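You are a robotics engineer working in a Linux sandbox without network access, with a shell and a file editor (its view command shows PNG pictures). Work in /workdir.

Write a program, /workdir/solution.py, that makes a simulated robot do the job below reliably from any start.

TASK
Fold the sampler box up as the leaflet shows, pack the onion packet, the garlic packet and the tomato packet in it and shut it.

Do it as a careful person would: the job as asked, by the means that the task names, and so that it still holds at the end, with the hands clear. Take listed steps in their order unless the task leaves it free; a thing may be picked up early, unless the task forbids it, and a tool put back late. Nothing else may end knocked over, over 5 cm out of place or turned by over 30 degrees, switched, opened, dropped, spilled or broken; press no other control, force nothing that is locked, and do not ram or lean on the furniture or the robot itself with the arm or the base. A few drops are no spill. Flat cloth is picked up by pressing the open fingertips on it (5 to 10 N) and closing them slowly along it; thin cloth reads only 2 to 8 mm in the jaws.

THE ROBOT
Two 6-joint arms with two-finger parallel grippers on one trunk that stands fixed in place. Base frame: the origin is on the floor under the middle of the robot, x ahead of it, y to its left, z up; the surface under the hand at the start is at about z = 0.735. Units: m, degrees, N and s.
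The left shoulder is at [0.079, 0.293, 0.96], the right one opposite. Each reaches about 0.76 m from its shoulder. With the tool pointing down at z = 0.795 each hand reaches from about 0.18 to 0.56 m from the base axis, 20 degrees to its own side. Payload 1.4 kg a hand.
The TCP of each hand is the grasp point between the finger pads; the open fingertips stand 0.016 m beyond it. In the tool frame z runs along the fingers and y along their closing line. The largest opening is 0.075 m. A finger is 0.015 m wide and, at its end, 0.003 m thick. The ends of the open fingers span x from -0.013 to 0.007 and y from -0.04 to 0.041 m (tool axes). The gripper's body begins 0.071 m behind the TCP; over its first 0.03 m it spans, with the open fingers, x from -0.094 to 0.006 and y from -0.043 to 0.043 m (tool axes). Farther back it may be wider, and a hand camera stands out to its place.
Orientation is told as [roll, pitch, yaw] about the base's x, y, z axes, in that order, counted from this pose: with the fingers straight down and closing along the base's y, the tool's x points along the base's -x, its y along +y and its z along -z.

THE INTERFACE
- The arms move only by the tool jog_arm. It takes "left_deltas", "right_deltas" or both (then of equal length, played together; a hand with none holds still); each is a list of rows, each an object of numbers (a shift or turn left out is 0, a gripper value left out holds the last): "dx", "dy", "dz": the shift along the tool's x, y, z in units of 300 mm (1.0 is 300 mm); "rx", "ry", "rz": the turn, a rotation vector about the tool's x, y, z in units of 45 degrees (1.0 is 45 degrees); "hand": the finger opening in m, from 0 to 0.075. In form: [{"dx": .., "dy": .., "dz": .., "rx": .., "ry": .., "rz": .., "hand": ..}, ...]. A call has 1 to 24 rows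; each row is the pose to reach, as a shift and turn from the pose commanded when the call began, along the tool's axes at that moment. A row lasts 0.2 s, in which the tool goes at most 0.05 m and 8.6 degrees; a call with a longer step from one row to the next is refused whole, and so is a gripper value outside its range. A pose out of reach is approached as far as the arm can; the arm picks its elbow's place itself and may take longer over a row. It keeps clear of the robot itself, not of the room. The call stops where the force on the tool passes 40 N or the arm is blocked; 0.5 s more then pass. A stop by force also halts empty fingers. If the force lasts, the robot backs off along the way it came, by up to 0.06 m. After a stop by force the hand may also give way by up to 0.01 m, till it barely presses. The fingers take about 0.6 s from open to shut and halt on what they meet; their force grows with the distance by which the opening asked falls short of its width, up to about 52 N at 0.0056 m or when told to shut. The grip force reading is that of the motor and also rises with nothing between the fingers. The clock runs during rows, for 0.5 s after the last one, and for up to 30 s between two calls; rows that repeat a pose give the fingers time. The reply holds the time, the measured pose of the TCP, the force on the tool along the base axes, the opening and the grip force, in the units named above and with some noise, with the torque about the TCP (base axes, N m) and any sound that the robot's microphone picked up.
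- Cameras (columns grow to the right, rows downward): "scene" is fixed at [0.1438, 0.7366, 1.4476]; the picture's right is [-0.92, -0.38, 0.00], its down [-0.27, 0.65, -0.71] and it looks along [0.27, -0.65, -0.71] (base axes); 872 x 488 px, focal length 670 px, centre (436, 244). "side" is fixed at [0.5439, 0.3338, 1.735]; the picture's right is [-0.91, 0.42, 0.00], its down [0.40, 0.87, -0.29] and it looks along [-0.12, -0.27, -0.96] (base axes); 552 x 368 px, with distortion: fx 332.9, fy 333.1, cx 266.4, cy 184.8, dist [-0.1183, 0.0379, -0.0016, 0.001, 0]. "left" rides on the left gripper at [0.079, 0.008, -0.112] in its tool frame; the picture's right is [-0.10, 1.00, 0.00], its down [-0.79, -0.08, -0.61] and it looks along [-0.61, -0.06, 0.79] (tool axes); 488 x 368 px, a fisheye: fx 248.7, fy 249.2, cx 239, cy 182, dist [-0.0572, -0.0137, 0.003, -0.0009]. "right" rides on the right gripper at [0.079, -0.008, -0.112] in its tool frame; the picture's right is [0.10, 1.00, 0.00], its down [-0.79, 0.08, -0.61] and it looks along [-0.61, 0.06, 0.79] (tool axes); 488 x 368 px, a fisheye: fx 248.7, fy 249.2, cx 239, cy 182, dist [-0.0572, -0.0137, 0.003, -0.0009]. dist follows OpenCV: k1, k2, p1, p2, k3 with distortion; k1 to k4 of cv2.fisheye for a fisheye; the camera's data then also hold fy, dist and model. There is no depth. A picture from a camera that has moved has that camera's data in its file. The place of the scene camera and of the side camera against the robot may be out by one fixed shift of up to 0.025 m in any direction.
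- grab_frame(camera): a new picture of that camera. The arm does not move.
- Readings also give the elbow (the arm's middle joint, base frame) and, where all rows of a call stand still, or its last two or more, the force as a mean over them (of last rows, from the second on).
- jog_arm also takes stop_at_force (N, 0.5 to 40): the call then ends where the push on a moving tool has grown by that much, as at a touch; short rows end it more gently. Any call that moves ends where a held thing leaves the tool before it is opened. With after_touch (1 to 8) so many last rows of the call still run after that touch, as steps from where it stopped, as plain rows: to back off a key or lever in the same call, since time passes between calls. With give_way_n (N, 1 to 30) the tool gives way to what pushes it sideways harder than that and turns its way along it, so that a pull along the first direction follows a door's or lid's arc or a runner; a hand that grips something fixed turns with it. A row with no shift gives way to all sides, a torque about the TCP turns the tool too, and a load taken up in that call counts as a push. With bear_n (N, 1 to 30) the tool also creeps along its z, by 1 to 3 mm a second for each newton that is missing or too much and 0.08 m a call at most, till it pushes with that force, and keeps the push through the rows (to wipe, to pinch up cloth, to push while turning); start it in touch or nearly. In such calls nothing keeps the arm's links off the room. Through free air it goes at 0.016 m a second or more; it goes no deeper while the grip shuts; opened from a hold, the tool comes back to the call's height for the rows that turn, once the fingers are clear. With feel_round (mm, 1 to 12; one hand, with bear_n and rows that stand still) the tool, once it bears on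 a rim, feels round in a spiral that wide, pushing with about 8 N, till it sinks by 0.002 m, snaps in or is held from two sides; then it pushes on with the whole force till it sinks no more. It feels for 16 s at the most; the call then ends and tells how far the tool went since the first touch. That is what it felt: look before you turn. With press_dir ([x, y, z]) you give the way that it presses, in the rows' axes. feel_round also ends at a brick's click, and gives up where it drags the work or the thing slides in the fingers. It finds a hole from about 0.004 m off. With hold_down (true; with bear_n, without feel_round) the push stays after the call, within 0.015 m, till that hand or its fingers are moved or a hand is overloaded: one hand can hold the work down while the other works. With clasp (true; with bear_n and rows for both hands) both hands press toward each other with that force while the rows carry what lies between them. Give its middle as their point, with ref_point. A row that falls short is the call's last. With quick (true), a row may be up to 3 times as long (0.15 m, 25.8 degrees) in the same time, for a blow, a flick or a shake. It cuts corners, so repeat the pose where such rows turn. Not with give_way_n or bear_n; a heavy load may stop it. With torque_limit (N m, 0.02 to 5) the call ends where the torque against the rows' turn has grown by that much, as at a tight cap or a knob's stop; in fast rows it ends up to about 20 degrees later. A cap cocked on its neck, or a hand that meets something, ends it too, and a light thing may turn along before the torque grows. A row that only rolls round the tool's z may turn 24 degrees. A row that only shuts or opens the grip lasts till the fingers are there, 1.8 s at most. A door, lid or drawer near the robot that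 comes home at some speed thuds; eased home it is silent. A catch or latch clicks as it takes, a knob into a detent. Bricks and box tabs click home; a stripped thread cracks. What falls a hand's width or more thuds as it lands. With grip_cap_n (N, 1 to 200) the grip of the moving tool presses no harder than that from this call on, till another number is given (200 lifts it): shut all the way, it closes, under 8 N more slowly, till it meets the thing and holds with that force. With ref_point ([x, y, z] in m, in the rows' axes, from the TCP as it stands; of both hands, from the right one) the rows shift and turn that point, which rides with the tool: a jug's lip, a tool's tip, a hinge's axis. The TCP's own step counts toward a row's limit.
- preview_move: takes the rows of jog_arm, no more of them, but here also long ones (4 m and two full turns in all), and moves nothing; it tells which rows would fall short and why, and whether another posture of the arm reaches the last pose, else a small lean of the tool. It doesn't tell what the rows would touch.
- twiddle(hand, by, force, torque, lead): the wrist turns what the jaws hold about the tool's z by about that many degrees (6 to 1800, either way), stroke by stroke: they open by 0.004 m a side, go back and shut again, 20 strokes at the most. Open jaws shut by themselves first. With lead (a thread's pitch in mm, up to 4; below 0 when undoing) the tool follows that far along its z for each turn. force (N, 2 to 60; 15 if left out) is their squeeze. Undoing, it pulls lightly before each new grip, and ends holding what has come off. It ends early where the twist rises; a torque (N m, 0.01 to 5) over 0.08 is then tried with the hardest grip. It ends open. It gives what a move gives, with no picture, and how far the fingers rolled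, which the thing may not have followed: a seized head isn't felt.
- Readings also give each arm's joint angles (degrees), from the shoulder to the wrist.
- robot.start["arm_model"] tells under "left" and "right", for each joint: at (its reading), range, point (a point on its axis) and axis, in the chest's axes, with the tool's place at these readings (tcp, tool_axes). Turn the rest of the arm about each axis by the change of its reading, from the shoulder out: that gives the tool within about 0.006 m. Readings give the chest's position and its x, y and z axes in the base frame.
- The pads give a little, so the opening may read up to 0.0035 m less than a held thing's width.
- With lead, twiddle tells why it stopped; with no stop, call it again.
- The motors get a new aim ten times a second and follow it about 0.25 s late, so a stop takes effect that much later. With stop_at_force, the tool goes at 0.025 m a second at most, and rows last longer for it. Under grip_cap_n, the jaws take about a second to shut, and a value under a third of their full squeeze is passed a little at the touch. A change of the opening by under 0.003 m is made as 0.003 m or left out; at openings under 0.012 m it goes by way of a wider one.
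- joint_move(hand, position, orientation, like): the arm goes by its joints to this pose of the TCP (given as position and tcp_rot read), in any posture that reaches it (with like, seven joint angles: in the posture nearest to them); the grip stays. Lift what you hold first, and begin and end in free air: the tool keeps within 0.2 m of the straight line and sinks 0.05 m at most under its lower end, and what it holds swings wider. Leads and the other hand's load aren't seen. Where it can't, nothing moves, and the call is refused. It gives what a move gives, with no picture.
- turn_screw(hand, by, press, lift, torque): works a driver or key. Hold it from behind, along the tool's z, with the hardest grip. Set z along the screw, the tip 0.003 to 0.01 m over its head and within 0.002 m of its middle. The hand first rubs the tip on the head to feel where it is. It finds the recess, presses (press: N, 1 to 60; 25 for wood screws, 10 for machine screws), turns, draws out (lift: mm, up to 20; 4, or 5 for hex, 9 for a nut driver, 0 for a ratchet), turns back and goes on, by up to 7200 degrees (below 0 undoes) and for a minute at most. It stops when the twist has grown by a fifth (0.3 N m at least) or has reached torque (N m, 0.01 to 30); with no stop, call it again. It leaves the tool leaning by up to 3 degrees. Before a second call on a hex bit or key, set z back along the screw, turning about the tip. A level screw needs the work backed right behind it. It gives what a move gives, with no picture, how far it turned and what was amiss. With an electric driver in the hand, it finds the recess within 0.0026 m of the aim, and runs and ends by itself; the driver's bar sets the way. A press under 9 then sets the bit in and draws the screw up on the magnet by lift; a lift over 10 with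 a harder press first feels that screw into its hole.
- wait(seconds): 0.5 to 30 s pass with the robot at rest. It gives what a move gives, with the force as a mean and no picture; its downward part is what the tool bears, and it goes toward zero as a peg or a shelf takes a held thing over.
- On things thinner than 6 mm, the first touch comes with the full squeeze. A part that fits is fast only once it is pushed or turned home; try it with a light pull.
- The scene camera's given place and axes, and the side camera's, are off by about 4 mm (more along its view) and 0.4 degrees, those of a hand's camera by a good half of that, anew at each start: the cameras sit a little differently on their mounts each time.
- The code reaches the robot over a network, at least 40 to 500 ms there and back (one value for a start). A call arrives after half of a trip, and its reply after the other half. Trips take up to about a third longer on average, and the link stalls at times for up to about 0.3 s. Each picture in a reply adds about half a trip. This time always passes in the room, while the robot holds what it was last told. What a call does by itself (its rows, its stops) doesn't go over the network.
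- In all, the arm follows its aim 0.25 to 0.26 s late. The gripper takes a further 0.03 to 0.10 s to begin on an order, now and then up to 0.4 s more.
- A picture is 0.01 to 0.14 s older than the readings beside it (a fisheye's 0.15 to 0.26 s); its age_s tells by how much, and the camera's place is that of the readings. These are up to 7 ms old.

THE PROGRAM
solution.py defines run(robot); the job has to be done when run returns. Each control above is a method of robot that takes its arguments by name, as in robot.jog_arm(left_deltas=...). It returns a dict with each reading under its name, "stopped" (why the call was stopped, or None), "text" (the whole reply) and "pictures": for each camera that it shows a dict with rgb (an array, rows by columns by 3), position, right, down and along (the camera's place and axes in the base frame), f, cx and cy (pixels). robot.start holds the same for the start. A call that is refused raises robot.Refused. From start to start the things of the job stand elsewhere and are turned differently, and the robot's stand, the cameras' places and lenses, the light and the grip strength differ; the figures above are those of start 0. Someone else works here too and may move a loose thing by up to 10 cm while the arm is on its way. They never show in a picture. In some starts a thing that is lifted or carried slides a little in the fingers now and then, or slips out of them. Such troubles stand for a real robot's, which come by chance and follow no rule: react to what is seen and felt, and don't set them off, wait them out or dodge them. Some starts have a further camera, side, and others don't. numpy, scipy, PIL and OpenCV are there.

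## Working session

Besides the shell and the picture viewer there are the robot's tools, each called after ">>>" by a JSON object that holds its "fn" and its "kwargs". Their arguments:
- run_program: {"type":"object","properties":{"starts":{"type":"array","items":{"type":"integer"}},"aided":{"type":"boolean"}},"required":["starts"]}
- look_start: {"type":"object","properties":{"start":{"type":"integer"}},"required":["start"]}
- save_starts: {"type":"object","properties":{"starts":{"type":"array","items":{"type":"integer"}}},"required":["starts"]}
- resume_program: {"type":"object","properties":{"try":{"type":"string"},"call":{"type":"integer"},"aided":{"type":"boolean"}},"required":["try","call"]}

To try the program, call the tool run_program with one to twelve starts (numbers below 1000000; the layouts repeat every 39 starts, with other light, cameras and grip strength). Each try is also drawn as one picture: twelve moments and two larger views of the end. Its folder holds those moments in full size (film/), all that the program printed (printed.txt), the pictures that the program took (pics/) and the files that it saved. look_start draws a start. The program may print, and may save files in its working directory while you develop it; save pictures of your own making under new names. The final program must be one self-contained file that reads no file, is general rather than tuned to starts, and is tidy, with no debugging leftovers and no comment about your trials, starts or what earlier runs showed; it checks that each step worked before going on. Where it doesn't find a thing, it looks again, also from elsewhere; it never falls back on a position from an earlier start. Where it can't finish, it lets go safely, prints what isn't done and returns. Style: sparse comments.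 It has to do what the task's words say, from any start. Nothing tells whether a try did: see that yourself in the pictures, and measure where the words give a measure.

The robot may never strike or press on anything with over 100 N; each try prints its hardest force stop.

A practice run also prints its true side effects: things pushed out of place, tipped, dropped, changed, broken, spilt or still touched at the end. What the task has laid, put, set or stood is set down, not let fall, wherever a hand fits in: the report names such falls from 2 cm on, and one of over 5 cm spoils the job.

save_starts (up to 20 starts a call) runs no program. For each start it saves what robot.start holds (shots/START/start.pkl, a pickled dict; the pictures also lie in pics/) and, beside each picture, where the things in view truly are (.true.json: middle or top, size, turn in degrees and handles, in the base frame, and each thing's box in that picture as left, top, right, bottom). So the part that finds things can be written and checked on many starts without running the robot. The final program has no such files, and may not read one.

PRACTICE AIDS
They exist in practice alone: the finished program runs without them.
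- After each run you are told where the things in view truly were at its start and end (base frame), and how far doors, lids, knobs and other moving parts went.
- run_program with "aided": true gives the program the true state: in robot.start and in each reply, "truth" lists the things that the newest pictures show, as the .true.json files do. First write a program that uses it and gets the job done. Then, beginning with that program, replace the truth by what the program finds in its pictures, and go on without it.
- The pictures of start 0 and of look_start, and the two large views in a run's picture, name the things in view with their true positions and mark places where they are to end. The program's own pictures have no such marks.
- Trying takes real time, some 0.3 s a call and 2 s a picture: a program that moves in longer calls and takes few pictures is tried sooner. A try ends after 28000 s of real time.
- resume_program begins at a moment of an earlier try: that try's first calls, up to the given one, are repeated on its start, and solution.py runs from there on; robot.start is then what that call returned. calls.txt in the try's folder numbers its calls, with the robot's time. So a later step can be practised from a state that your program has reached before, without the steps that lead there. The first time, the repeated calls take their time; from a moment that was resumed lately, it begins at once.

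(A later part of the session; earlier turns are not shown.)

View /workdir/pics/r.png

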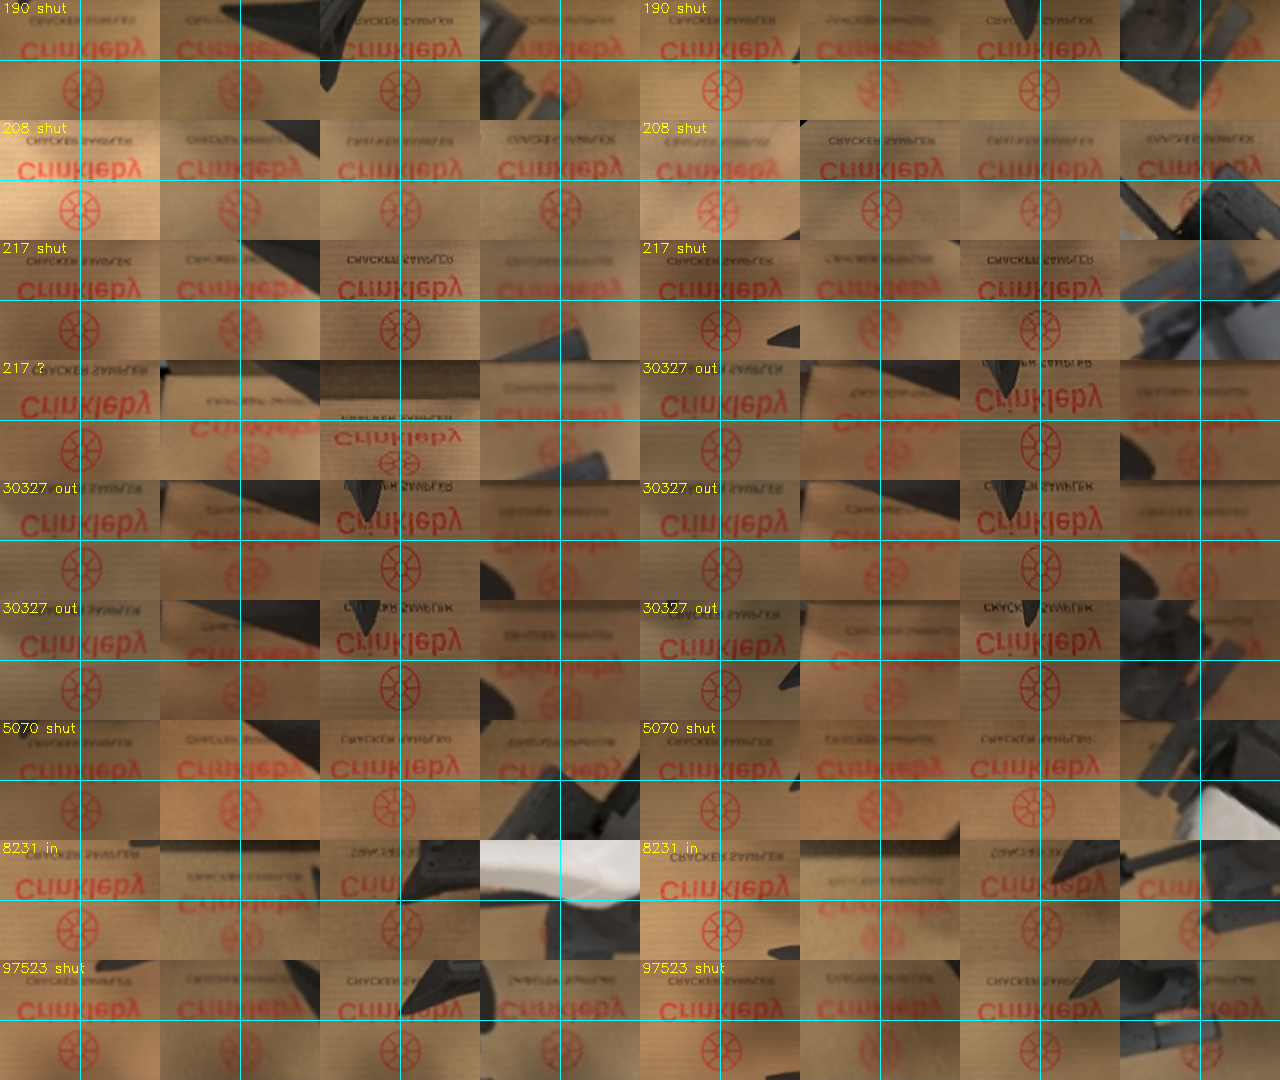

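```bash
cd /workdir/dev && ls -la && wc -l [a-g]_*.py && cat [a-g]_*.py | diff - ../final_097.py | head -5
```

```text
total 655608
drwxr-xr-x  4 agent agent      4096 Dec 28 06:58 .
drwxr-xr-x 10 agent agent      4096 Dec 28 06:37 ..
drwxr-xr-x  2 agent agent      4096 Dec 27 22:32 __pycache__
-rw-r--r--  1 agent agent     18624 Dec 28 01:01 a_core.py
-rw-r--r--  1 agent agent     15711 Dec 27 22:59 b_box.py
-rw-r--r--  1 agent agent      5516 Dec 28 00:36 c_reach.py
-rw-r--r--  1 agent agent      6057 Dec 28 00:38 c_table.py
-rw-r--r--  1 agent agent       212 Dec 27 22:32 conv.py
-rw-r--r--  1 agent agent      2204 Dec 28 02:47 d1.txt
-rw-r--r--  1 agent agent      2103 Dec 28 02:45 d2.txt
-rw-r--r--  1 agent agent     19635 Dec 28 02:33 d_moves.py
-rw-r--r--  1 agent agent      8992 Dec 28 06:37 devlib.py
-rw-r--r--  1 agent agent      2631 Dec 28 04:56 dry.py
-rw-r--r--  1 agent agent      8525 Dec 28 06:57 ds.pkl
-rw-r--r--  1 agent agent      1554 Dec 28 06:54 ds.py
-rw-r--r--  1 agent agent     17027 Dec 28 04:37 e_plan.py
-rw-r--r--  1 agent agent       234 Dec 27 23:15 ed.py
-rw-r--r--  1 agent agent      1401 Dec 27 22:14 ev.py
-rw-r--r--  1 agent agent      1135 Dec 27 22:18 ev2.py
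-rw-r--r--  1 agent agent       375 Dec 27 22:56 ev3.py
-rw-r--r--  1 agent agent       722 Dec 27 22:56 ev4.py
-rw-r--r--  1 agent agent       887 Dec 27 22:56 ev5.py
-rw-r--r--  1 agent agent     20355 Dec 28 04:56 f_crew.py
-rw-r--r--  1 agent agent      1033 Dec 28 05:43 fin.py
-rw-r--r--  1 agent agent      9577 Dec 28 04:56 g_job.py
-rw-r--r--  1 agent agent       711 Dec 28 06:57 ht.py
-rwxr-xr-x  1 agent agent        48 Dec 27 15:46 last.sh
-rw-r--r--  1 agent agent      1045 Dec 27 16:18 lay.py
-rw-r--r--  1 agent agent  44824657 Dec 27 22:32 lays.pkl
-rw-r--r--  1 agent agent       736 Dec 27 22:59 lays.py
-rwxr-xr-x  1 agent agent       229 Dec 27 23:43 lg.sh
-rw-r--r--  1 agent agent        39 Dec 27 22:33 m0.py
-rwxr-xr-x  1 agent agent       139 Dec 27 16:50 mk.sh
-rw-r--r--  1 agent agent       595 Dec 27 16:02 mont.py
-rw-r--r--  1 agent agent       209 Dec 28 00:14 mt.py
-rw-r--r--  1 agent agent      1794 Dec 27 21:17 off.py
-rw-r--r--  1 agent agent       233 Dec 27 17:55 off2.py
drwxr-xr-x  3 agent agent      4096 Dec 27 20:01 old
-rw-r--r--  1 agent agent     21699 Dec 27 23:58 p1.py
-rw-r--r--  1 agent agent      1048 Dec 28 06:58 pc.py
-rw-r--r--  1 agent agent       402 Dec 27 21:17 pk.py
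-rw-r--r--  1 agent agent       667 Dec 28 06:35 rd.py
-rw-r--r--  1 agent agent      3305 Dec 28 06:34 recal.py
-rw-r--r--  1 agent agent      1864 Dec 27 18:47 s11_a.py
-rw-r--r--  1 agent agent      1870 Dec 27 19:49 s11_back.py
-rw-r--r--  1 agent agent      1870 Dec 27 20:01 s11_bears.py
-rw-r--r--  1 agent agent      1866 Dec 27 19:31 s11_click.py
-rw-r--r--  1 agent agent      1863 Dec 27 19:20 s11_ears.py
-rw-r--r--  1 agent agent      1842 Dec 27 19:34 s11_flap.py
-rw-r--r--  1 agent agent      1861 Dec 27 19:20 s11_inner.py
-rw-r--r--  1 agent agent      1864 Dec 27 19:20 s11_lift.py
-rw-r--r--  1 agent agent      1869 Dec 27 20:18 s11_pack.py
-rw-r--r--  1 agent agent      1867 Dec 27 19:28 s11_roll.py
-rw-r--r--  1 agent agent      1866 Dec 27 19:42 s11_sides.py
-rw-r--r--  1 agent agent      1855 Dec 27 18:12 s11_survey.py
-rw-r--r--  1 agent agent      1869 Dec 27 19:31 s11_wings.py
-rw-r--r--  1 agent agent      1863 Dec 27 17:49 s4_sides.py
-rw-r--r--  1 agent agent      1857 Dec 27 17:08 s4_survey.py
-rw-r--r--  1 agent agent       844 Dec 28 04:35 sh.py
-rw-r--r--  1 agent agent      1426 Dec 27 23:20 sm.py
-rw-r--r--  1 agent agent       893 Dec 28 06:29 sq.py
-rw-r--r--  1 agent agent     12826 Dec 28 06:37 st.py
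-rw-r--r--  1 agent agent 625874086 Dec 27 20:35 sv.pkl
-rw-r--r--  1 agent agent       763 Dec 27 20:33 sv.py
-rw-r--r--  1 agent agent       648 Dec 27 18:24 t10.py
-rw-r--r--  1 agent agent       287 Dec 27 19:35 t11.py
-rw-r--r--  1 agent agent      1028 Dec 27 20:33 t12.py
-rw-r--r--  1 agent agent      1279 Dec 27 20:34 t13.py
-rw-r--r--  1 agent agent      1028 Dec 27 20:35 t14.py
-rw-r--r--  1 agent agent      1063 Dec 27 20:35 t15.py
-rw-r--r--  1 agent agent       149 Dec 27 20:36 t16.py
-rw-r--r--  1 agent agent       646 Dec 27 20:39 t17.py
-rw-r--r--  1 agent agent       793 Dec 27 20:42 t18.py
-rw-r--r--  1 agent agent       505 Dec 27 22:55 t19.py
-rw-r--r--  1 agent agent       488 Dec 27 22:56 t20.py
-rw-r--r--  1 agent agent       688 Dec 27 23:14 t21.py
-rw-r--r--  1 agent agent       415 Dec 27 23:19 t22.py
-rw-r--r--  1 agent agent      1013 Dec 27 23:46 t23.py
-rw-r--r--  1 agent agent       356 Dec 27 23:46 t24.py
-rw-r--r--  1 agent agent      1911 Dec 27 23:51 t25.py
-rw-r--r--  1 agent agent       737 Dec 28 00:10 t26.py
-rw-r--r--  1 agent agent       626 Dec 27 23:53 t27.py
-rw-r--r--  1 agent agent       703 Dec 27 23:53 t28.py
-rw-r--r--  1 agent agent       348 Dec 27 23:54 t29.py
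-rw-r--r--  1 agent agent       855 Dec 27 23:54 t30.py
-rw-r--r--  1 agent agent       557 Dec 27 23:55 t31.py
-rw-r--r--  1 agent agent       642 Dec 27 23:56 t32.py
-rw-r--r--  1 agent agent       877 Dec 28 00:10 t33.py
-rw-r--r--  1 agent agent       429 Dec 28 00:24 t34.py
-rw-r--r--  1 agent agent       657 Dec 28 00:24 t35.py
-rw-r--r--  1 agent agent      2434 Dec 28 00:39 t36.py
-rw-r--r--  1 agent agent       863 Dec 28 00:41 t37.py
-rw-r--r--  1 agent agent       807 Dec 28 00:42 t38.py
-rw-r--r--  1 agent agent       422 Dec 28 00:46 t39.py
-rw-r--r--  1 agent agent       556 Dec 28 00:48 t40.py
-rw-r--r--  1 agent agent       815 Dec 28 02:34 t41.py
-rw-r--r--  1 agent agent       633 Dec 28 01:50 t42.py
-rw-r--r--  1 agent agent       649 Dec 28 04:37 t43.py
-rw-r--r--  1 agent agent      1003 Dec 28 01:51 t44.py
-rw-r--r--  1 agent agent       433 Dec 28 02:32 t45.py
-rw-r--r--  1 agent agent       489 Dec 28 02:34 t46.py
-rw-r--r--  1 agent agent       595 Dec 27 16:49 t5.py
-rw-r--r--  1 agent agent       888 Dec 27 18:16 t7.py
-rw-r--r--  1 agent agent       710 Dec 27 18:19 t8.py
-rw-r--r--  1 agent agent      1864 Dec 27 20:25 t9.py
-rw-r--r--  1 agent agent      1744 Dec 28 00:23 thaw.py
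-rw-r--r--  1 agent agent       588 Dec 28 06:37 thaw2.py
-rw-r--r--  1 agent agent      1434 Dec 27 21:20 tl.py
-rw-r--r--  1 agent agent       710 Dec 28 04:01 tt.py
-rw-r--r--  1 agent agent      1467 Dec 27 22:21 tv.py
-rw-r--r--  1 agent agent      1680 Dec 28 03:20 unused.py
-rw-r--r--  1 agent agent       323 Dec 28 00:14 x1.py
-rw-r--r--  1 agent agent       299 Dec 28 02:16 x2.py
-rw-r--r--  1 agent agent        44 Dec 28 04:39 x3.py
-rw-r--r--  1 agent agent       214 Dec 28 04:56 x4.py
-rw-r--r--  1 agent agent       319 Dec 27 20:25 x5.py
-rw-r--r--  1 agent agent      1534 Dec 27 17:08 x6.py
-rw-r--r--  1 agent agent       956 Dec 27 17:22 x7.py
-rw-r--r--  1 agent agent      2650 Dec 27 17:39 x8.py
-rw-r--r--  1 agent agent       533 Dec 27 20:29 x9.py
-rw-r--r--  1 agent agent      1933 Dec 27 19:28 x_roll.py
-rw-r--r--  1 agent agent        72 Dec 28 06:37 y1.py
   433 a_core.py
   320 b_box.py
   105 c_reach.py
   109 c_table.py
   320 d_moves.py
   286 e_plan.py
   373 f_crew.py
   212 g_job.py
  2158 total
```

```bash
cd /workdir/dev && cat g_job.py
```

```text
# ---------------------------------------------------------------- the job

EARS = [name for name in NAMES if 'ear' in name]
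WINGS = [name for name in NAMES if 'wing' in name]


class Job(Crew):
    def mishap(self, trouble):
        """Get clear after a stroke has broken off; unless the card merely slid off the fingers, another is tried next."""
        if 'left the tool' not in str(trouble):
            self.setbacks.append(self.box.place)
        self.recover()

    def attempt(self, tasks, spans, tallest=()):
        """Do whichever of the tasks goes best and see what came of it. spans(name) tells what that may have moved,
        `tallest` the angles at which the card would be most in the way."""
        task = None
        try:
            task = self.prepare(tasks)
            self.perform(task)
            self.box = self.box.bent(dict(tallest))
        except Trouble as trouble:
            self.mishap(trouble)
        self.measure(spans(task.name) if task else {})

    def bend(self, goals, make, spans, tries):
        """Work on creases until each of them rests beyond its goal."""
        def lack():
            return {name: goal - self.bend_of(name) for name, goal in goals.items() if self.bend_of(name) < goal}
        self.setbacks = []
        for _ in range(tries):
            before, setbacks = lack(), len(self.setbacks)
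            if not before:
                return
            self.attempt([make(name) for name in before], spans)
            if len(lack()) < len(before) or sum(lack().values()) < sum(before.values()) - 2.5:
                self.setbacks = []
            elif len(self.setbacks) == setbacks:
                self.setbacks.append(self.box.place)
        if lack():
            raise Trouble('the %s will not stay folded' % min(lack()))

    def bend_of(self, name):
        return self.box.slope(name) if name == 'inner wall' else self.box.angles[name]

    def upward(self, name):
        return {name: (max(self.box.angles[name] - 20, -5), 112)}

    def fold_sides(self):
        self.bend({'left side': 78, 'right side': 78}, lambda name: nip_task(self.box, name, 160), self.upward, 24)

    def fold_ears(self, names=EARS, back=60):
        self.bend({name: 60 if 'front' in name else back for name in names}, lambda name: ear_task(self.box, name, 135 if 'front' in name else 170),
                  lambda name: {PANELS[name].parent: (65, 95), **self.upward(name)}, 3 * len(names) + 6)

    def lock_front(self):
        spans = {'left side': (65, 95), 'right side': (65, 95), 'front wall': (0, 95), 'wall top': (0, 185)}
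        self.setbacks = []
        for _ in range(12):
            if self.box.angles['front wall'] > 78:
                break
            if self.box.angles['front wall'] < 28:
                if self.box.slope('inner wall') < 55:
                    self.bend({'inner wall': 55}, lambda name: nip_task(self.box, name, 138), lambda name: self.upward('wall top'), 18)
                self.attempt([lift_task(self.box)], lambda name: {**spans, 'front wall': (0, 66), 'wall top': (0, 100)})
            else:
                self.attempt([roll_task(self.box)], lambda name: spans)
        else:
            raise Trouble('the front wall will not stay up')
        self.box = self.box.bent({**dict.fromkeys(STANDING, 90)})
        self.setbacks = []
        for n, y in enumerate((-64.5, -61, -64.5, -67, -61)):
            self.attempt([click_task(self.box, y)], lambda name: {})
            if self.rig.clicks and n > len(self.setbacks):
                break
        self.measure({'front wall': (20, 95), 'wall top': (60, 185)})
        if self.box.angles['front wall'] < 78:
            raise Trouble('the front wall is not locked')
        self.box = self.box.bent({**dict.fromkeys(STANDING, 90)})

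    def tuck_back_ears(self):
        self.fold_ears([name for name in EARS if 'back' in name], 85)

    def fold_lid_edges(self):
        def top(name):
            return 105 if name == 'lid flap' else 170 if self.box.angles[name] < 30 else 163
        self.bend({**dict.fromkeys(WINGS, 90), 'lid flap': 50}, lambda name: nip_task(self.box, name, top(name)), self.upward, 18)

    def raise_back(self):
        self.bend({'back wall': 34}, lambda name: back_task(self.box), lambda name: {'back wall': (0, 70), 'lid': (-12, 25)}, 8)

    def take(self, name, task, deeper):
        """Grip a packet and lift it. Gives the Way at which it was gripped."""
        hand, packet = task.hands[0], self.packets[name]
        self.travel(**{hand: Way(shifted(packet @ task.take, 0.08 * EZ), 0.073), other(hand): Way(self.parks[other(hand)], 0.075)})
        cams = [self.rig.picture(hand)]
        seen = {n: find_packet(cams, n, known[:3, 3], 0.05, 0.0015, known[2, 3]) for n, known in self.packets.items()}
        found, score = seen.pop(name)
        across, along, _ = carry(inv(found), packet[:3, 3])
        if score < 0.36 or abs(across) > 0.025 or gap(found, packet)[1] > 15:
            raise Trouble('the %s packet is not where it was' % name)
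        shift, jaw = straddle(found, [T for T, score in seen.values() if score > 0.45])
        way = Way(shifted(found @ task.take, shift + found[:3, 1] * (along - np.clip(along, -0.012, 0.012)) - deeper * EZ), jaw)
        self.rig.move(0.08, **{hand: [way.free(0.035 * EZ)]})
        self.arms[hand].learn()
        self.rig.move(0.05, **{hand: [way]})
        way = way.but(jaw=0.052, order=0)
        self.rig.move(squeeze=10, **{hand: [way]})
        self.rig.rest(0.5)
        if not self.holds_packet(hand):
            raise Trouble('the %s hand missed the %s packet' % (hand, name))
        self.rig.move(0.08, **{hand: [way.free(0.1 * EZ)]})
        return way

    def holds_packet(self, hand):
        return 0.044 < self.arms[hand].opening < 0.055

    def free_slot(self):
        """How far along the box the next packet is to lie, and whether it has to lie on another."""
        def room(x):
            return min([abs(x - taken) for taken in self.packed.values()], default=np.inf)
        slot = max(range(-58, 59, 2), key=room)
        return (slot, False) if room(slot) >= 44 else (np.clip(min(self.packed.values(), key=abs), -50, 50), True)

    def stow(self, name, misses):
        """Carry a packet to the freest place in the box; if that fails, lay it back where it came from."""
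        slot, stacked = self.free_slot()
        tasks = pack_tasks(self, self.packets[name], slot, stacked)
        if misses < 6:
            tasks = [task for task in tasks if self.may_visit(task.hands[0], shifted(task.fetching[::-1], mm(-4, 0, -4)))] or tasks
        task = self.prepare(tasks[misses // 2 % max(len(tasks), 1):])
        for packed in list(self.packed):
            self.track(packed)
        if abs(self.free_slot()[0] - slot) > 6:
            raise Trouble('the packets have shifted in the box')
        hand, way = task.hands[0], self.take(name, task, 0.002 * min(misses, 2))
        self.laden = hand
        try:
            self.perform(task)
            self.packed[name] = slot
            del self.packets[name]
        except Trouble:
            self.rig.rest(1)
            if self.holds_packet(hand):
                self.recover()
                self.travel(**{hand: way.free(0.1 * EZ)})
                self.rig.move(0.05, **{hand: [way, way.but(jaw=0.073, order=None), Way(shifted(way.T, 0.07 * EZ), 0.073)]})
            raise
        finally:
            self.laden = None

    def pack(self):
        for _ in range(2):
            for name in list(self.packets):
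                self.pack_one(name)
        if self.packets:
            raise Trouble('the %s packet has left the box' % min(self.packets))

    def pack_one(self, name):
        self.setbacks = []
        for misses in range(9):
            self.track(name)
            if name in self.packed:
                return
            try:
                self.stow(name, misses)
            except Trouble as trouble:
                self.mishap(trouble)
            self.measure({})
        raise Trouble('the %s packet is not in the box' % name)

    def shut(self):
        self.setbacks = []
        for _ in range(6):
            self.attempt([shut_task(self.box)], lambda name: {'back wall': (22, 92), 'lid': (-6, 100), 'lid flap': (0, 100)}, {'back wall': 60, 'lid': 56})
            if self.box.slope('lid') > 171:
                return
        raise Trouble('the lid will not stay shut')

    def check_wings(self):
        self.measure(dict.fromkeys(WINGS, (-25, 100)))
        for name in WINGS:
            if self.box.angles[name] < 45:
                raise Trouble('the %s has not gone into the box' % name)

    def steps(self):
        return [self.survey, self.fold_sides, self.fold_ears, self.lock_front, self.tuck_back_ears, self.fold_lid_edges, self.raise_back,
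                self.pack, self.shut, self.check_wings]

    def carry_out(self, step):
        """Do a step, and once more if it goes wrong. Gives what is amiss then, or None."""
        for _ in range(2):
            try:
                return step()
            except Exception as trouble:
                amiss = trouble
                self.recover()
        return amiss


def run(robot):
    job = Job(robot)
    steps = job.steps()
    for n, step in enumerate(steps):
        amiss = job.carry_out(step)
        if amiss:
            print('Stopped: %s. Not done: %s.' % (amiss, ', '.join(left.__name__.replace('_', ' ') for left in steps[n:])))
            return
    job.recover()
    print('The box is folded, packed and shut.')
```

```bash
cd /workdir/dev && cat a_core.py
```

```text
"""Fold the sampler box, pack the three packets in it and shut it."""
import contextlib
import copy
import heapq
import itertools
from functools import lru_cache

import numpy as np
import cv2
from scipy.ndimage import map_coordinates
from scipy.spatial.transform import Rotation as Rot

TABLE = 0.735
HANDS = ('left', 'right')
DOWN = np.diag([-1.0, 1.0, -1.0])
JOINTS = [0, 1, 3, 4, 5, 6]
EX, EY, EZ = np.eye(3)
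STIFFNESS = np.array([80.0, 80, 80, 10, 10, 10])
LAG = np.radians([[-0.27, -1.05, -1.1, -0.75, -0.65, -0.6], [0.27, 1.05, 0.7, 0.7, 0.65, 0.65]])
TIP = np.array([0, 0, 0.016])
SQUARE = np.array([(1, 1, 0), (1, -1, 0), (-1, -1, 0), (-1, 1, 0)])


class Trouble(Exception):
    pass


# ---------------------------------------------------------------- geometry

def unit(v):
    v = np.asarray(v, float)
    return v / (np.linalg.norm(v, axis=-1, keepdims=True) + 1e-12)


def skew(v):
    return np.array([[0, -v[2], v[1]], [v[2], 0, -v[0]], [-v[1], v[0], 0.0]])


def turned(axis, radians):
    k, a = skew(axis), np.asarray(radians)[..., None, None]
    return np.eye(3) + np.sin(a) * k + (1 - np.cos(a)) * (k @ k)


def expm(w):
    a = np.sqrt(w[0] ** 2 + w[1] ** 2 + w[2] ** 2) + 1e-15
    return turned(w / a, a)


def logm(R):
    v = np.array([R[2, 1] - R[1, 2], R[0, 2] - R[2, 0], R[1, 0] - R[0, 1]]) / 2
    s, c = np.linalg.norm(v), (np.trace(R) - 1) / 2
    if c < -0.99:
        return Rot.from_matrix(R).as_rotvec()
    return v if s < 1e-9 else v * np.arctan2(s, c) / s


def rot(axis, degrees):
    return turned(unit(axis), np.radians(degrees))


def pose(R=np.eye(3), p=(0, 0, 0)):
    T = np.zeros(np.broadcast_shapes(R.shape[:-2], np.shape(p)[:-1]) + (4, 4))
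    T[..., :3, :3], T[..., :3, 3], T[..., 3, 3] = R, p, 1
    return T


def planar(place):
    """The transforms for places (x, y, yaw) on the table."""
    x, y, yaw = np.moveaxis(np.asarray(place, float), -1, 0)
    return pose(turned(EZ, np.radians(yaw)), np.stack([x, y, 0 * x], -1))


def inv(T):
    return pose(T[:3, :3].T, -T[:3, :3].T @ T[:3, 3])


def carry(T, P):
    """Points P[n, 3], or one point, as they lie under the transforms T[..., 4, 4]."""
    return P @ np.swapaxes(T[..., :3, :3], -1, -2) + (T[..., None, :3, 3] if np.ndim(P) > 1 else T[..., :3, 3])


def about(point, axis, degrees):
    R = rot(axis, degrees)
    return pose(R, point - R @ point)


def shifted(T, d):
    return pose(T[..., :3, :3], T[..., :3, 3] + d)


def blend(A, B, s):
    return pose(expm(s * logm(B[:3, :3] @ A[:3, :3].T)) @ A[:3, :3], A[:3, 3] + s * (B[:3, 3] - A[:3, 3]))


def gap(A, B):
    return np.linalg.norm(A[:3, 3] - B[:3, 3]), np.degrees(np.linalg.norm(logm(A[:3, :3].T @ B[:3, :3])))


def wrap(degrees):
    return (degrees + 180) % 360 - 180


def mm(*v):
    return np.array(v, float) / 1000


def axes(along, side):
    """Tool axes with the fingers pointing along `along` and tool x as near to `side` as may be."""
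    z = unit(along)
    x = unit(np.asarray(side, float) - z * np.dot(side, z))
    return np.column_stack([x, np.cross(z, x), z])


# ---------------------------------------------------------------- arms

class Way:
    """A point of a path: tool pose, opening, the force to exert at the tool's point `at`, the box as it will be.
    `order` is the opening to ask for where the jaws are to squeeze; `aid` tells the other hand's part (see Holds)."""

    def __init__(self, T, jaw=0.0, force=(0, 0, 0), box=None, at=TIP, speed=None, torque=0, order=None, aid=None):
        self.T, self.jaw, self.force, self.box, self.at, self.speed = T, jaw, np.array(force, float), box, at, speed
        self.torque, self.order, self.aid = np.zeros(3) + torque, order, aid
        self.wrench = np.r_[force, np.cross(T[:3, :3] @ at, force) + torque]

    @property
    def grip(self):
        return self.jaw if self.order is None else self.order

    def but(self, **changes):
        return Way(**{**{k: v for k, v in vars(self).items() if k != 'wrench'}, **changes})

    def moved(self, G):
        return self.but(T=G @ self.T, force=G[:3, :3] @ self.force, torque=G[:3, :3] @ self.torque)

    def free(self, shift=(0, 0, 0)):
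        return Way(shifted(self.T, shift), self.jaw, box=self.box, order=self.order)

    def back(self, distance):
        return self.free(distance * unit(EZ - self.T[:3, 2]))


class Arm:
    """Kinematics of one arm, its commanded pose and what is known of its errors."""

    def __init__(self, name, start):
        model, chest = start['arm_model'][name], np.array(start['chest position'])
        self.name = name
        self.at = np.radians(model['at'])[JOINTS]
        self.limits = np.radians(model['range'])[JOINTS]
        self.points = np.array(model['point'])[JOINTS] + chest
        self.axes = unit(np.array(model['axis'])[JOINTS])
        self.home = pose(Rot.from_matrix(np.array(model['tool_axes']).T).as_matrix(), np.array(model['tcp']) + chest)
        self.offset, self.seat = np.zeros(6), np.eye(4)
        self.lag = LAG.copy()
        self.read(start)
        self.let_go()

    def read(self, reply):
        n = self.name
        self.seen = pose(Rot.from_euler('xyz', reply[n + '_tcp_rot'], degrees=True).as_matrix() @ DOWN, reply[n + '_position'])
        coarse = np.radians(reply[n + '_joint angles'])[JOINTS]
        self.q = (coarse + self.ik(self.seen, coarse)[0]) / 2
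        self.opening = reply[n + '_opening']
        self.force = np.array(reply.get(n + '_mean force', reply[n + '_force']))

    def fk(self, q, jacobian=False):
        R, t, A, P = np.broadcast_to(np.eye(3), q.shape[:-1] + (3, 3)), 0, [], []
        for axis, point, turn in zip(self.axes, self.points, np.moveaxis(q - self.at, -1, 0)):
            A.append(R @ axis)
            P.append(R @ point + t)
            R = R @ turned(axis, turn)
            t = P[-1] - R @ point
        T = pose(R, t) @ self.home
        if not jacobian:
            return T
        A, D = np.stack(A, -1), T[..., :3, 3:] - np.stack(P, -1)
        return T, np.concatenate([np.cross(A, D, axis=-2), A], -2)

    def ik(self, T, q):
        for _ in range(40):
            now, J = self.fk(q, True)
            e = np.r_[T[:3, 3] - now[:3, 3], logm(T[:3, :3] @ now[:3, :3].T)]
            if np.abs(e).max() < 2e-5:
                return q, True
            step = np.linalg.solve(J.T @ J + 1e-5 * np.eye(6), J.T @ e)
            q = q + step * min(1, 0.4 / np.abs(step).max())
        return q, False

    def joints_for(self, T, q):
        q, ok = self.ik(T, q + self.offset)
        return q - self.offset, ok

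    def reaching(self, T, q):
        """Joint angles within their limits that put the tool at a pose or close by."""
        q, ok = self.joints_for(T, q)
        within = np.clip(q, self.limits[:, 0] + 0.02, self.limits[:, 1] - 0.02)
        if not ok or np.abs(within - q).max() > 0.12:
            raise Trouble('the %s arm cannot reach %s' % (self.name, np.round(T[:3, 3], 3)))
        return within

    @property
    def tool(self):
        return self.fk(self.q + self.offset)

    @property
    def goal(self):
        return self.fk(self.q_goal + self.offset)

    def lead(self, way):
        return np.where(way > 0, self.lag[1], -self.lag[0]) * way

    def learn(self):
        """At rest in free air, each joint's error shows how it lags here in the direction it last went."""
        self.lag = np.clip(self.lag + (np.outer([-1, 1], self.way) > 0.9) * (self.q_goal - self.q), LAG - 0.02, LAG + 0.02)

    def row(self, T):
        D = inv(self.cmd) @ T
        return dict(zip(('dx', 'dy', 'dz', 'rx', 'ry', 'rz'), np.r_[D[:3, 3] / 0.3, logm(D[:3, :3]) * 4 / np.pi].tolist()))

    def let_go(self):
        """After a call that was cut short, the command of either arm is about where it stands."""
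        self.cmd, self.q_cmd, self.q_goal, self.synced = self.seen, self.q, self.q, False
        self.way, self.wrench, self.jaw = np.zeros(6), np.zeros(6), self.opening

    def bearable(self, q, wrench):
        """How far the joints yield to a load, and the share of it at which the arm does not yet count as blocked."""
        J = self.fk(q, True)[1]
        yielding = (J * wrench[..., None]).sum(-2) / STIFFNESS
        share = 1 / np.maximum(1, np.linalg.norm((J[..., :3, :] * yielding[..., None, :]).sum(-1), axis=-1) / 0.095)
        return yielding * share[..., None], share

    def sag(self, q, wrench):
        return self.bearable(q, wrench)[0] if wrench.any() else 0


class Rig:
    """Moves both arms along paths, leading each joint by the lag that its friction causes."""

    def __init__(self, robot):
        self.robot = robot
        self.arms = {h: Arm(h, robot.start) for h in HANDS}
        self.cameras = [c for c in ('scene', 'side') if c in robot.start['pictures']]
        self.places, self.clicks = {}, 0

    def take(self, reply):
        self.reply = reply
        self.clicks += sum(line.count('click') for line in reply['text'].splitlines() if 'heard' in line)
        for arm in self.arms.values():
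            arm.read(reply)
        return reply

    def jump(self, hand, T):
        """An absolute move, after which the commanded pose is known again."""
        arm = self.arms[hand]
        q, _ = arm.joints_for(T, arm.q)
        cmd = arm.fk(q)
        angles = Rot.from_matrix(cmd[:3, :3] @ DOWN).as_euler('xyz', degrees=True)
        try:
            self.take(self.robot.joint_move(hand=hand, position=cmd[:3, 3].tolist(), orientation=angles.tolist()))
        except self.robot.Refused as refusal:
            raise Trouble(str(refusal))
        arm.cmd, arm.q_cmd, arm.q_goal, arm.wrench, arm.synced = cmd, q, q, np.zeros(6), True
        arm.way = np.clip((q - arm.q) / arm.lag[1], -1, 1)

    def send(self, rows, **options):
        """rows: for each hand a list of (joint command, opening)."""
        count = max(len(r) for r in rows.values())
        rows = {h: r + [r[-1]] * (count - len(r)) for h, r in rows.items()}
        last = {h: (self.arms[h].q_cmd, self.arms[h].cmd) for h in rows}
        steps = {h: [] for h in rows}
        for i in range(count):
            gaps = [gap(last[h][1], self.arms[h].fk(rows[h][i][0])) for h in rows]
            n = int(max(max(d / 0.045, a / 7.8) for d, a in gaps)) + 1
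            for h in rows:
                q0, (q1, jaw) = last[h][0], rows[h][i]
                for k in range(1, n + 1):
                    q = q0 + (q1 - q0) * k / n
                    steps[h].append((q, self.arms[h].fk(q), jaw))
                last[h] = steps[h][-1][:2]
        for i in range(0, len(steps[next(iter(rows))]), 24):
            call = {}
            for h in rows:
                arm, call[h + '_deltas'] = self.arms[h], []
                for q, T, jaw in steps[h][i:i + 24]:
                    row = arm.row(T)
                    if abs(jaw - arm.jaw) > 1e-6:
                        row['hand'] = arm.jaw = float(np.clip(jaw, 0, 0.075))
                    call[h + '_deltas'].append(row)
                arm.q_cmd, arm.cmd = q, T
            try:
                reply = self.take(self.robot.jog_arm(**call, **options))
                amiss = reply['stopped'] or next((line for line in reply['text'].splitlines() if 'out of reach' in line), None)
            except self.robot.Refused as refusal:
                amiss = str(refusal)
            if amiss:
                for arm in self.arms.values():
                    arm.let_go()
                raise Trouble(amiss)

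    def move(self, speed=0.12, turn=35, squeeze=None, closing=0.08, **paths):
        """Follow equally long lists of Ways, with one hand or both."""
        last = {h: Way(self.arms[h].goal, self.arms[h].jaw, self.arms[h].wrench[:3]) for h in paths}
        for h in paths:
            last[h].wrench = self.arms[h].wrench
        q, steps = {h: self.arms[h].q_goal for h in paths}, {h: [] for h in paths}
        for ways in zip(*paths.values()):
            ways, seconds = dict(zip(paths, ways)), 0.1
            for h, way in ways.items():
                d, a = gap(last[h].T, way.T)
                d += np.linalg.norm(way.force - last[h].force) / 500
                seconds = max(seconds, d / (way.speed or speed), a / turn, abs(way.grip - last[h].grip) / closing)
            n = int(seconds * 5 + 0.99)
            for h, way in ways.items():
                arm, old = self.arms[h], last[h]
                for s in np.arange(1, n + 1) / n:
                    q[h] = arm.reaching(blend(old.T, way.T, s), q[h])
                    grip = old.grip + (way.grip - old.grip) * s
                    grip = grip if grip > 0.016 else way.grip  # small steps near shut get lost
                    steps[h].append((q[h], grip, old.wrench + (way.wrench - old.wrench) * s))
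            last = ways
        self.follow(steps, **({'grip_cap_n': squeeze} if squeeze else {}))

    def allowed(self, **paths):
        """Whether the robot would go through these Ways without falling short."""
        call = {}
        for h, ways in paths.items():
            arm, q, call[h + '_deltas'] = self.arms[h], self.arms[h].q_goal, []
            for way in ways[:24]:
                q, _ = arm.joints_for(way.T, q)
                call[h + '_deltas'].append(arm.row(arm.fk(q + arm.sag(q, 1.15 * way.wrench))))
        return 'would fall short' not in self.robot.preview_move(**call)['text']

    def follow(self, steps, **options):
        """steps: for each hand a list of (joint angles, opening, wrench to exert)."""
        rows = {}
        for h in steps:
            arm, rows[h] = self.arms[h], []
            for q, jaw, wrench in steps[h]:
                arm.way = np.clip(arm.way + (q - arm.q_goal) / np.radians(0.12), -1, 1)
                rows[h].append((q + arm.lead(arm.way) + arm.sag(q, wrench), jaw))
                arm.q_goal, arm.wrench = q, wrench
            rows[h].append(rows[h][-1])
        self.send(rows, **options)

    def grip(self, hand, opening, **options):
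        self.send({hand: [(self.arms[hand].q_cmd, opening)] * 2}, **options)

    def rest(self, seconds):
        self.take(self.robot.wait(seconds=seconds))

    def picture(self, camera):
        cam = Camera(self.robot.grab_frame(camera=camera)['pictures'][camera], self.arms.get(camera))
        cam.T = self.places.get(camera, cam.T)
        cam.links = np.vstack([limb(arm, arm.tool, 0)[1][:7] for arm in self.arms.values() if arm is not cam.arm])
        return cam


# ---------------------------------------------------------------- cameras

class Camera:
    def __init__(self, shot, arm=None):
        self.rgb, self.arm = shot['rgb'], arm
        self.lens = {k: shot.get(k) for k in ('f', 'fy', 'cx', 'cy', 'dist', 'model')}
        R = Rot.from_matrix(np.column_stack([shot['right'], shot['down'], shot['along']])).as_matrix()
        self.T = pose(R, shot['position'])
        if arm is not None:
            self.mount = arm.seat @ inv(arm.seen) @ self.T
            self.q, self.T = arm.q, arm.tool @ self.mount
        self.filtered, self.links = None, []

    def pivot(self):
        return self.T[:3, 3] if self.arm is None else (self.T @ inv(self.mount))[:3, 3]

    def inside(self, u):
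        height, width = self.rgb.shape[:2]
        ok = (u[..., 0] > 4) & (u[..., 0] < width - 5) & (u[..., 1] > 4) & (u[..., 1] < height - 5)
        if self.lens['model'] == 'fisheye':
            ok &= np.hypot(u[..., 0] - self.lens['cx'], u[..., 1] - self.lens['cy']) < 0.93 * self.lens['f']
        return ok

    def layers(self):
        """Log pictures of red over blue and of brightness, and where the robot is not in the way. Also finds the table's tint."""
        if self.filtered is None:
            self.logs = logs = np.log(cv2.GaussianBlur(self.rgb.astype(np.float32), (0, 0), 0.7) + 4)
            warm, light = logs[..., 0] - logs[..., 2], logs.mean(-1)
            u = self.project(np.mgrid[0.3:0.75:0.01, -0.35:0.6:0.01, TABLE:TABLE + 0.5].reshape(3, -1).T)
            col, row = u[self.inside(u)].astype(int).T
            if len(col) < 50:
                row, col = np.mgrid[50:300:10, 100:400:10].reshape(2, -1)
            level = np.percentile(light[row, col], 75)
            lit, dark = light[row, col] > level - 0.65, light < level - 0.95
            self.neutral = np.percentile(warm[row, col][lit], 15) + 0.02
            self.grey = np.median(logs[row, col][lit & (warm[row, col] < self.neutral + 0.1)], 0)
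            black = np.uint8(dark & (cv2.GaussianBlur(warm, (0, 0), 1) < self.neutral + 0.25))
            plain = 1 - np.float32(cv2.dilate(cv2.erode(black, None), None, iterations=4) * dark)
            for *centre, radius in self.links:
                depth = (centre - self.T[:3, 3]) @ self.T[:3, 2]
                if depth > 0.1:
                    cv2.circle(plain, tuple(map(int, self.project(centre))), int(1.1 * self.lens['f'] * radius / depth), 0, -1)
            self.filtered = warm, light, plain
        return self.filtered

    def sample(self, P, layer):
        """Where a grid of points is in plain view, and what a layer has there."""
        u = self.project(P).astype(np.float32)
        plain, values = (cv2.remap(picture, u[..., 0], u[..., 1], cv2.INTER_LINEAR) for picture in (self.layers()[2], layer))
        return self.inside(u) & (plain > 0.5), values

    def inks(self):
        """How red, green and blue each pixel is; grey and card count as none of them."""
        self.layers()
        red, green, blue = np.moveaxis(self.logs - self.grey, -1, 0)
        hue = (red - green) - 0.7 * np.maximum(green - blue, 0)
        return np.clip(np.dstack([hue - 0.14, np.minimum(-hue - 0.14, green - blue), np.minimum(blue - red, blue - green) - 0.1]) / 0.12, 0, 1)

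    def project(self, P):
        x, y, z = np.moveaxis((np.asarray(P) - self.T[:3, 3]) @ self.T[:3, :3], -1, 0)
        lens = self.lens
        if lens['model'] == 'fisheye':
            r = np.hypot(x, y) + 1e-12
            t, k = np.minimum(np.arctan2(r, z), 1.5), lens['dist']
            t2 = t * t
            g = t * (1 + t2 * (k[0] + t2 * (k[1] + t2 * (k[2] + t2 * k[3])))) / r
            u, v = x * g, y * g
        else:
            z = np.maximum(z, 0.01)
            u, v = np.clip(x / z, -1.5, 1.5), np.clip(y / z, -1.5, 1.5)
            if lens['dist'] is not None:
                k1, k2, p1, p2, k3 = lens['dist']
                r2 = u * u + v * v
                g = 1 + r2 * (k1 + r2 * (k2 + r2 * k3))
                u, v = u * g + 2 * p1 * u * v + p2 * (r2 + 2 * u * u), v * g + p1 * (r2 + 2 * v * v) + 2 * p2 * u * v
        return np.stack([lens['f'] * u + lens['cx'], (lens['fy'] or lens['f']) * v + lens['cy']], -1)
```

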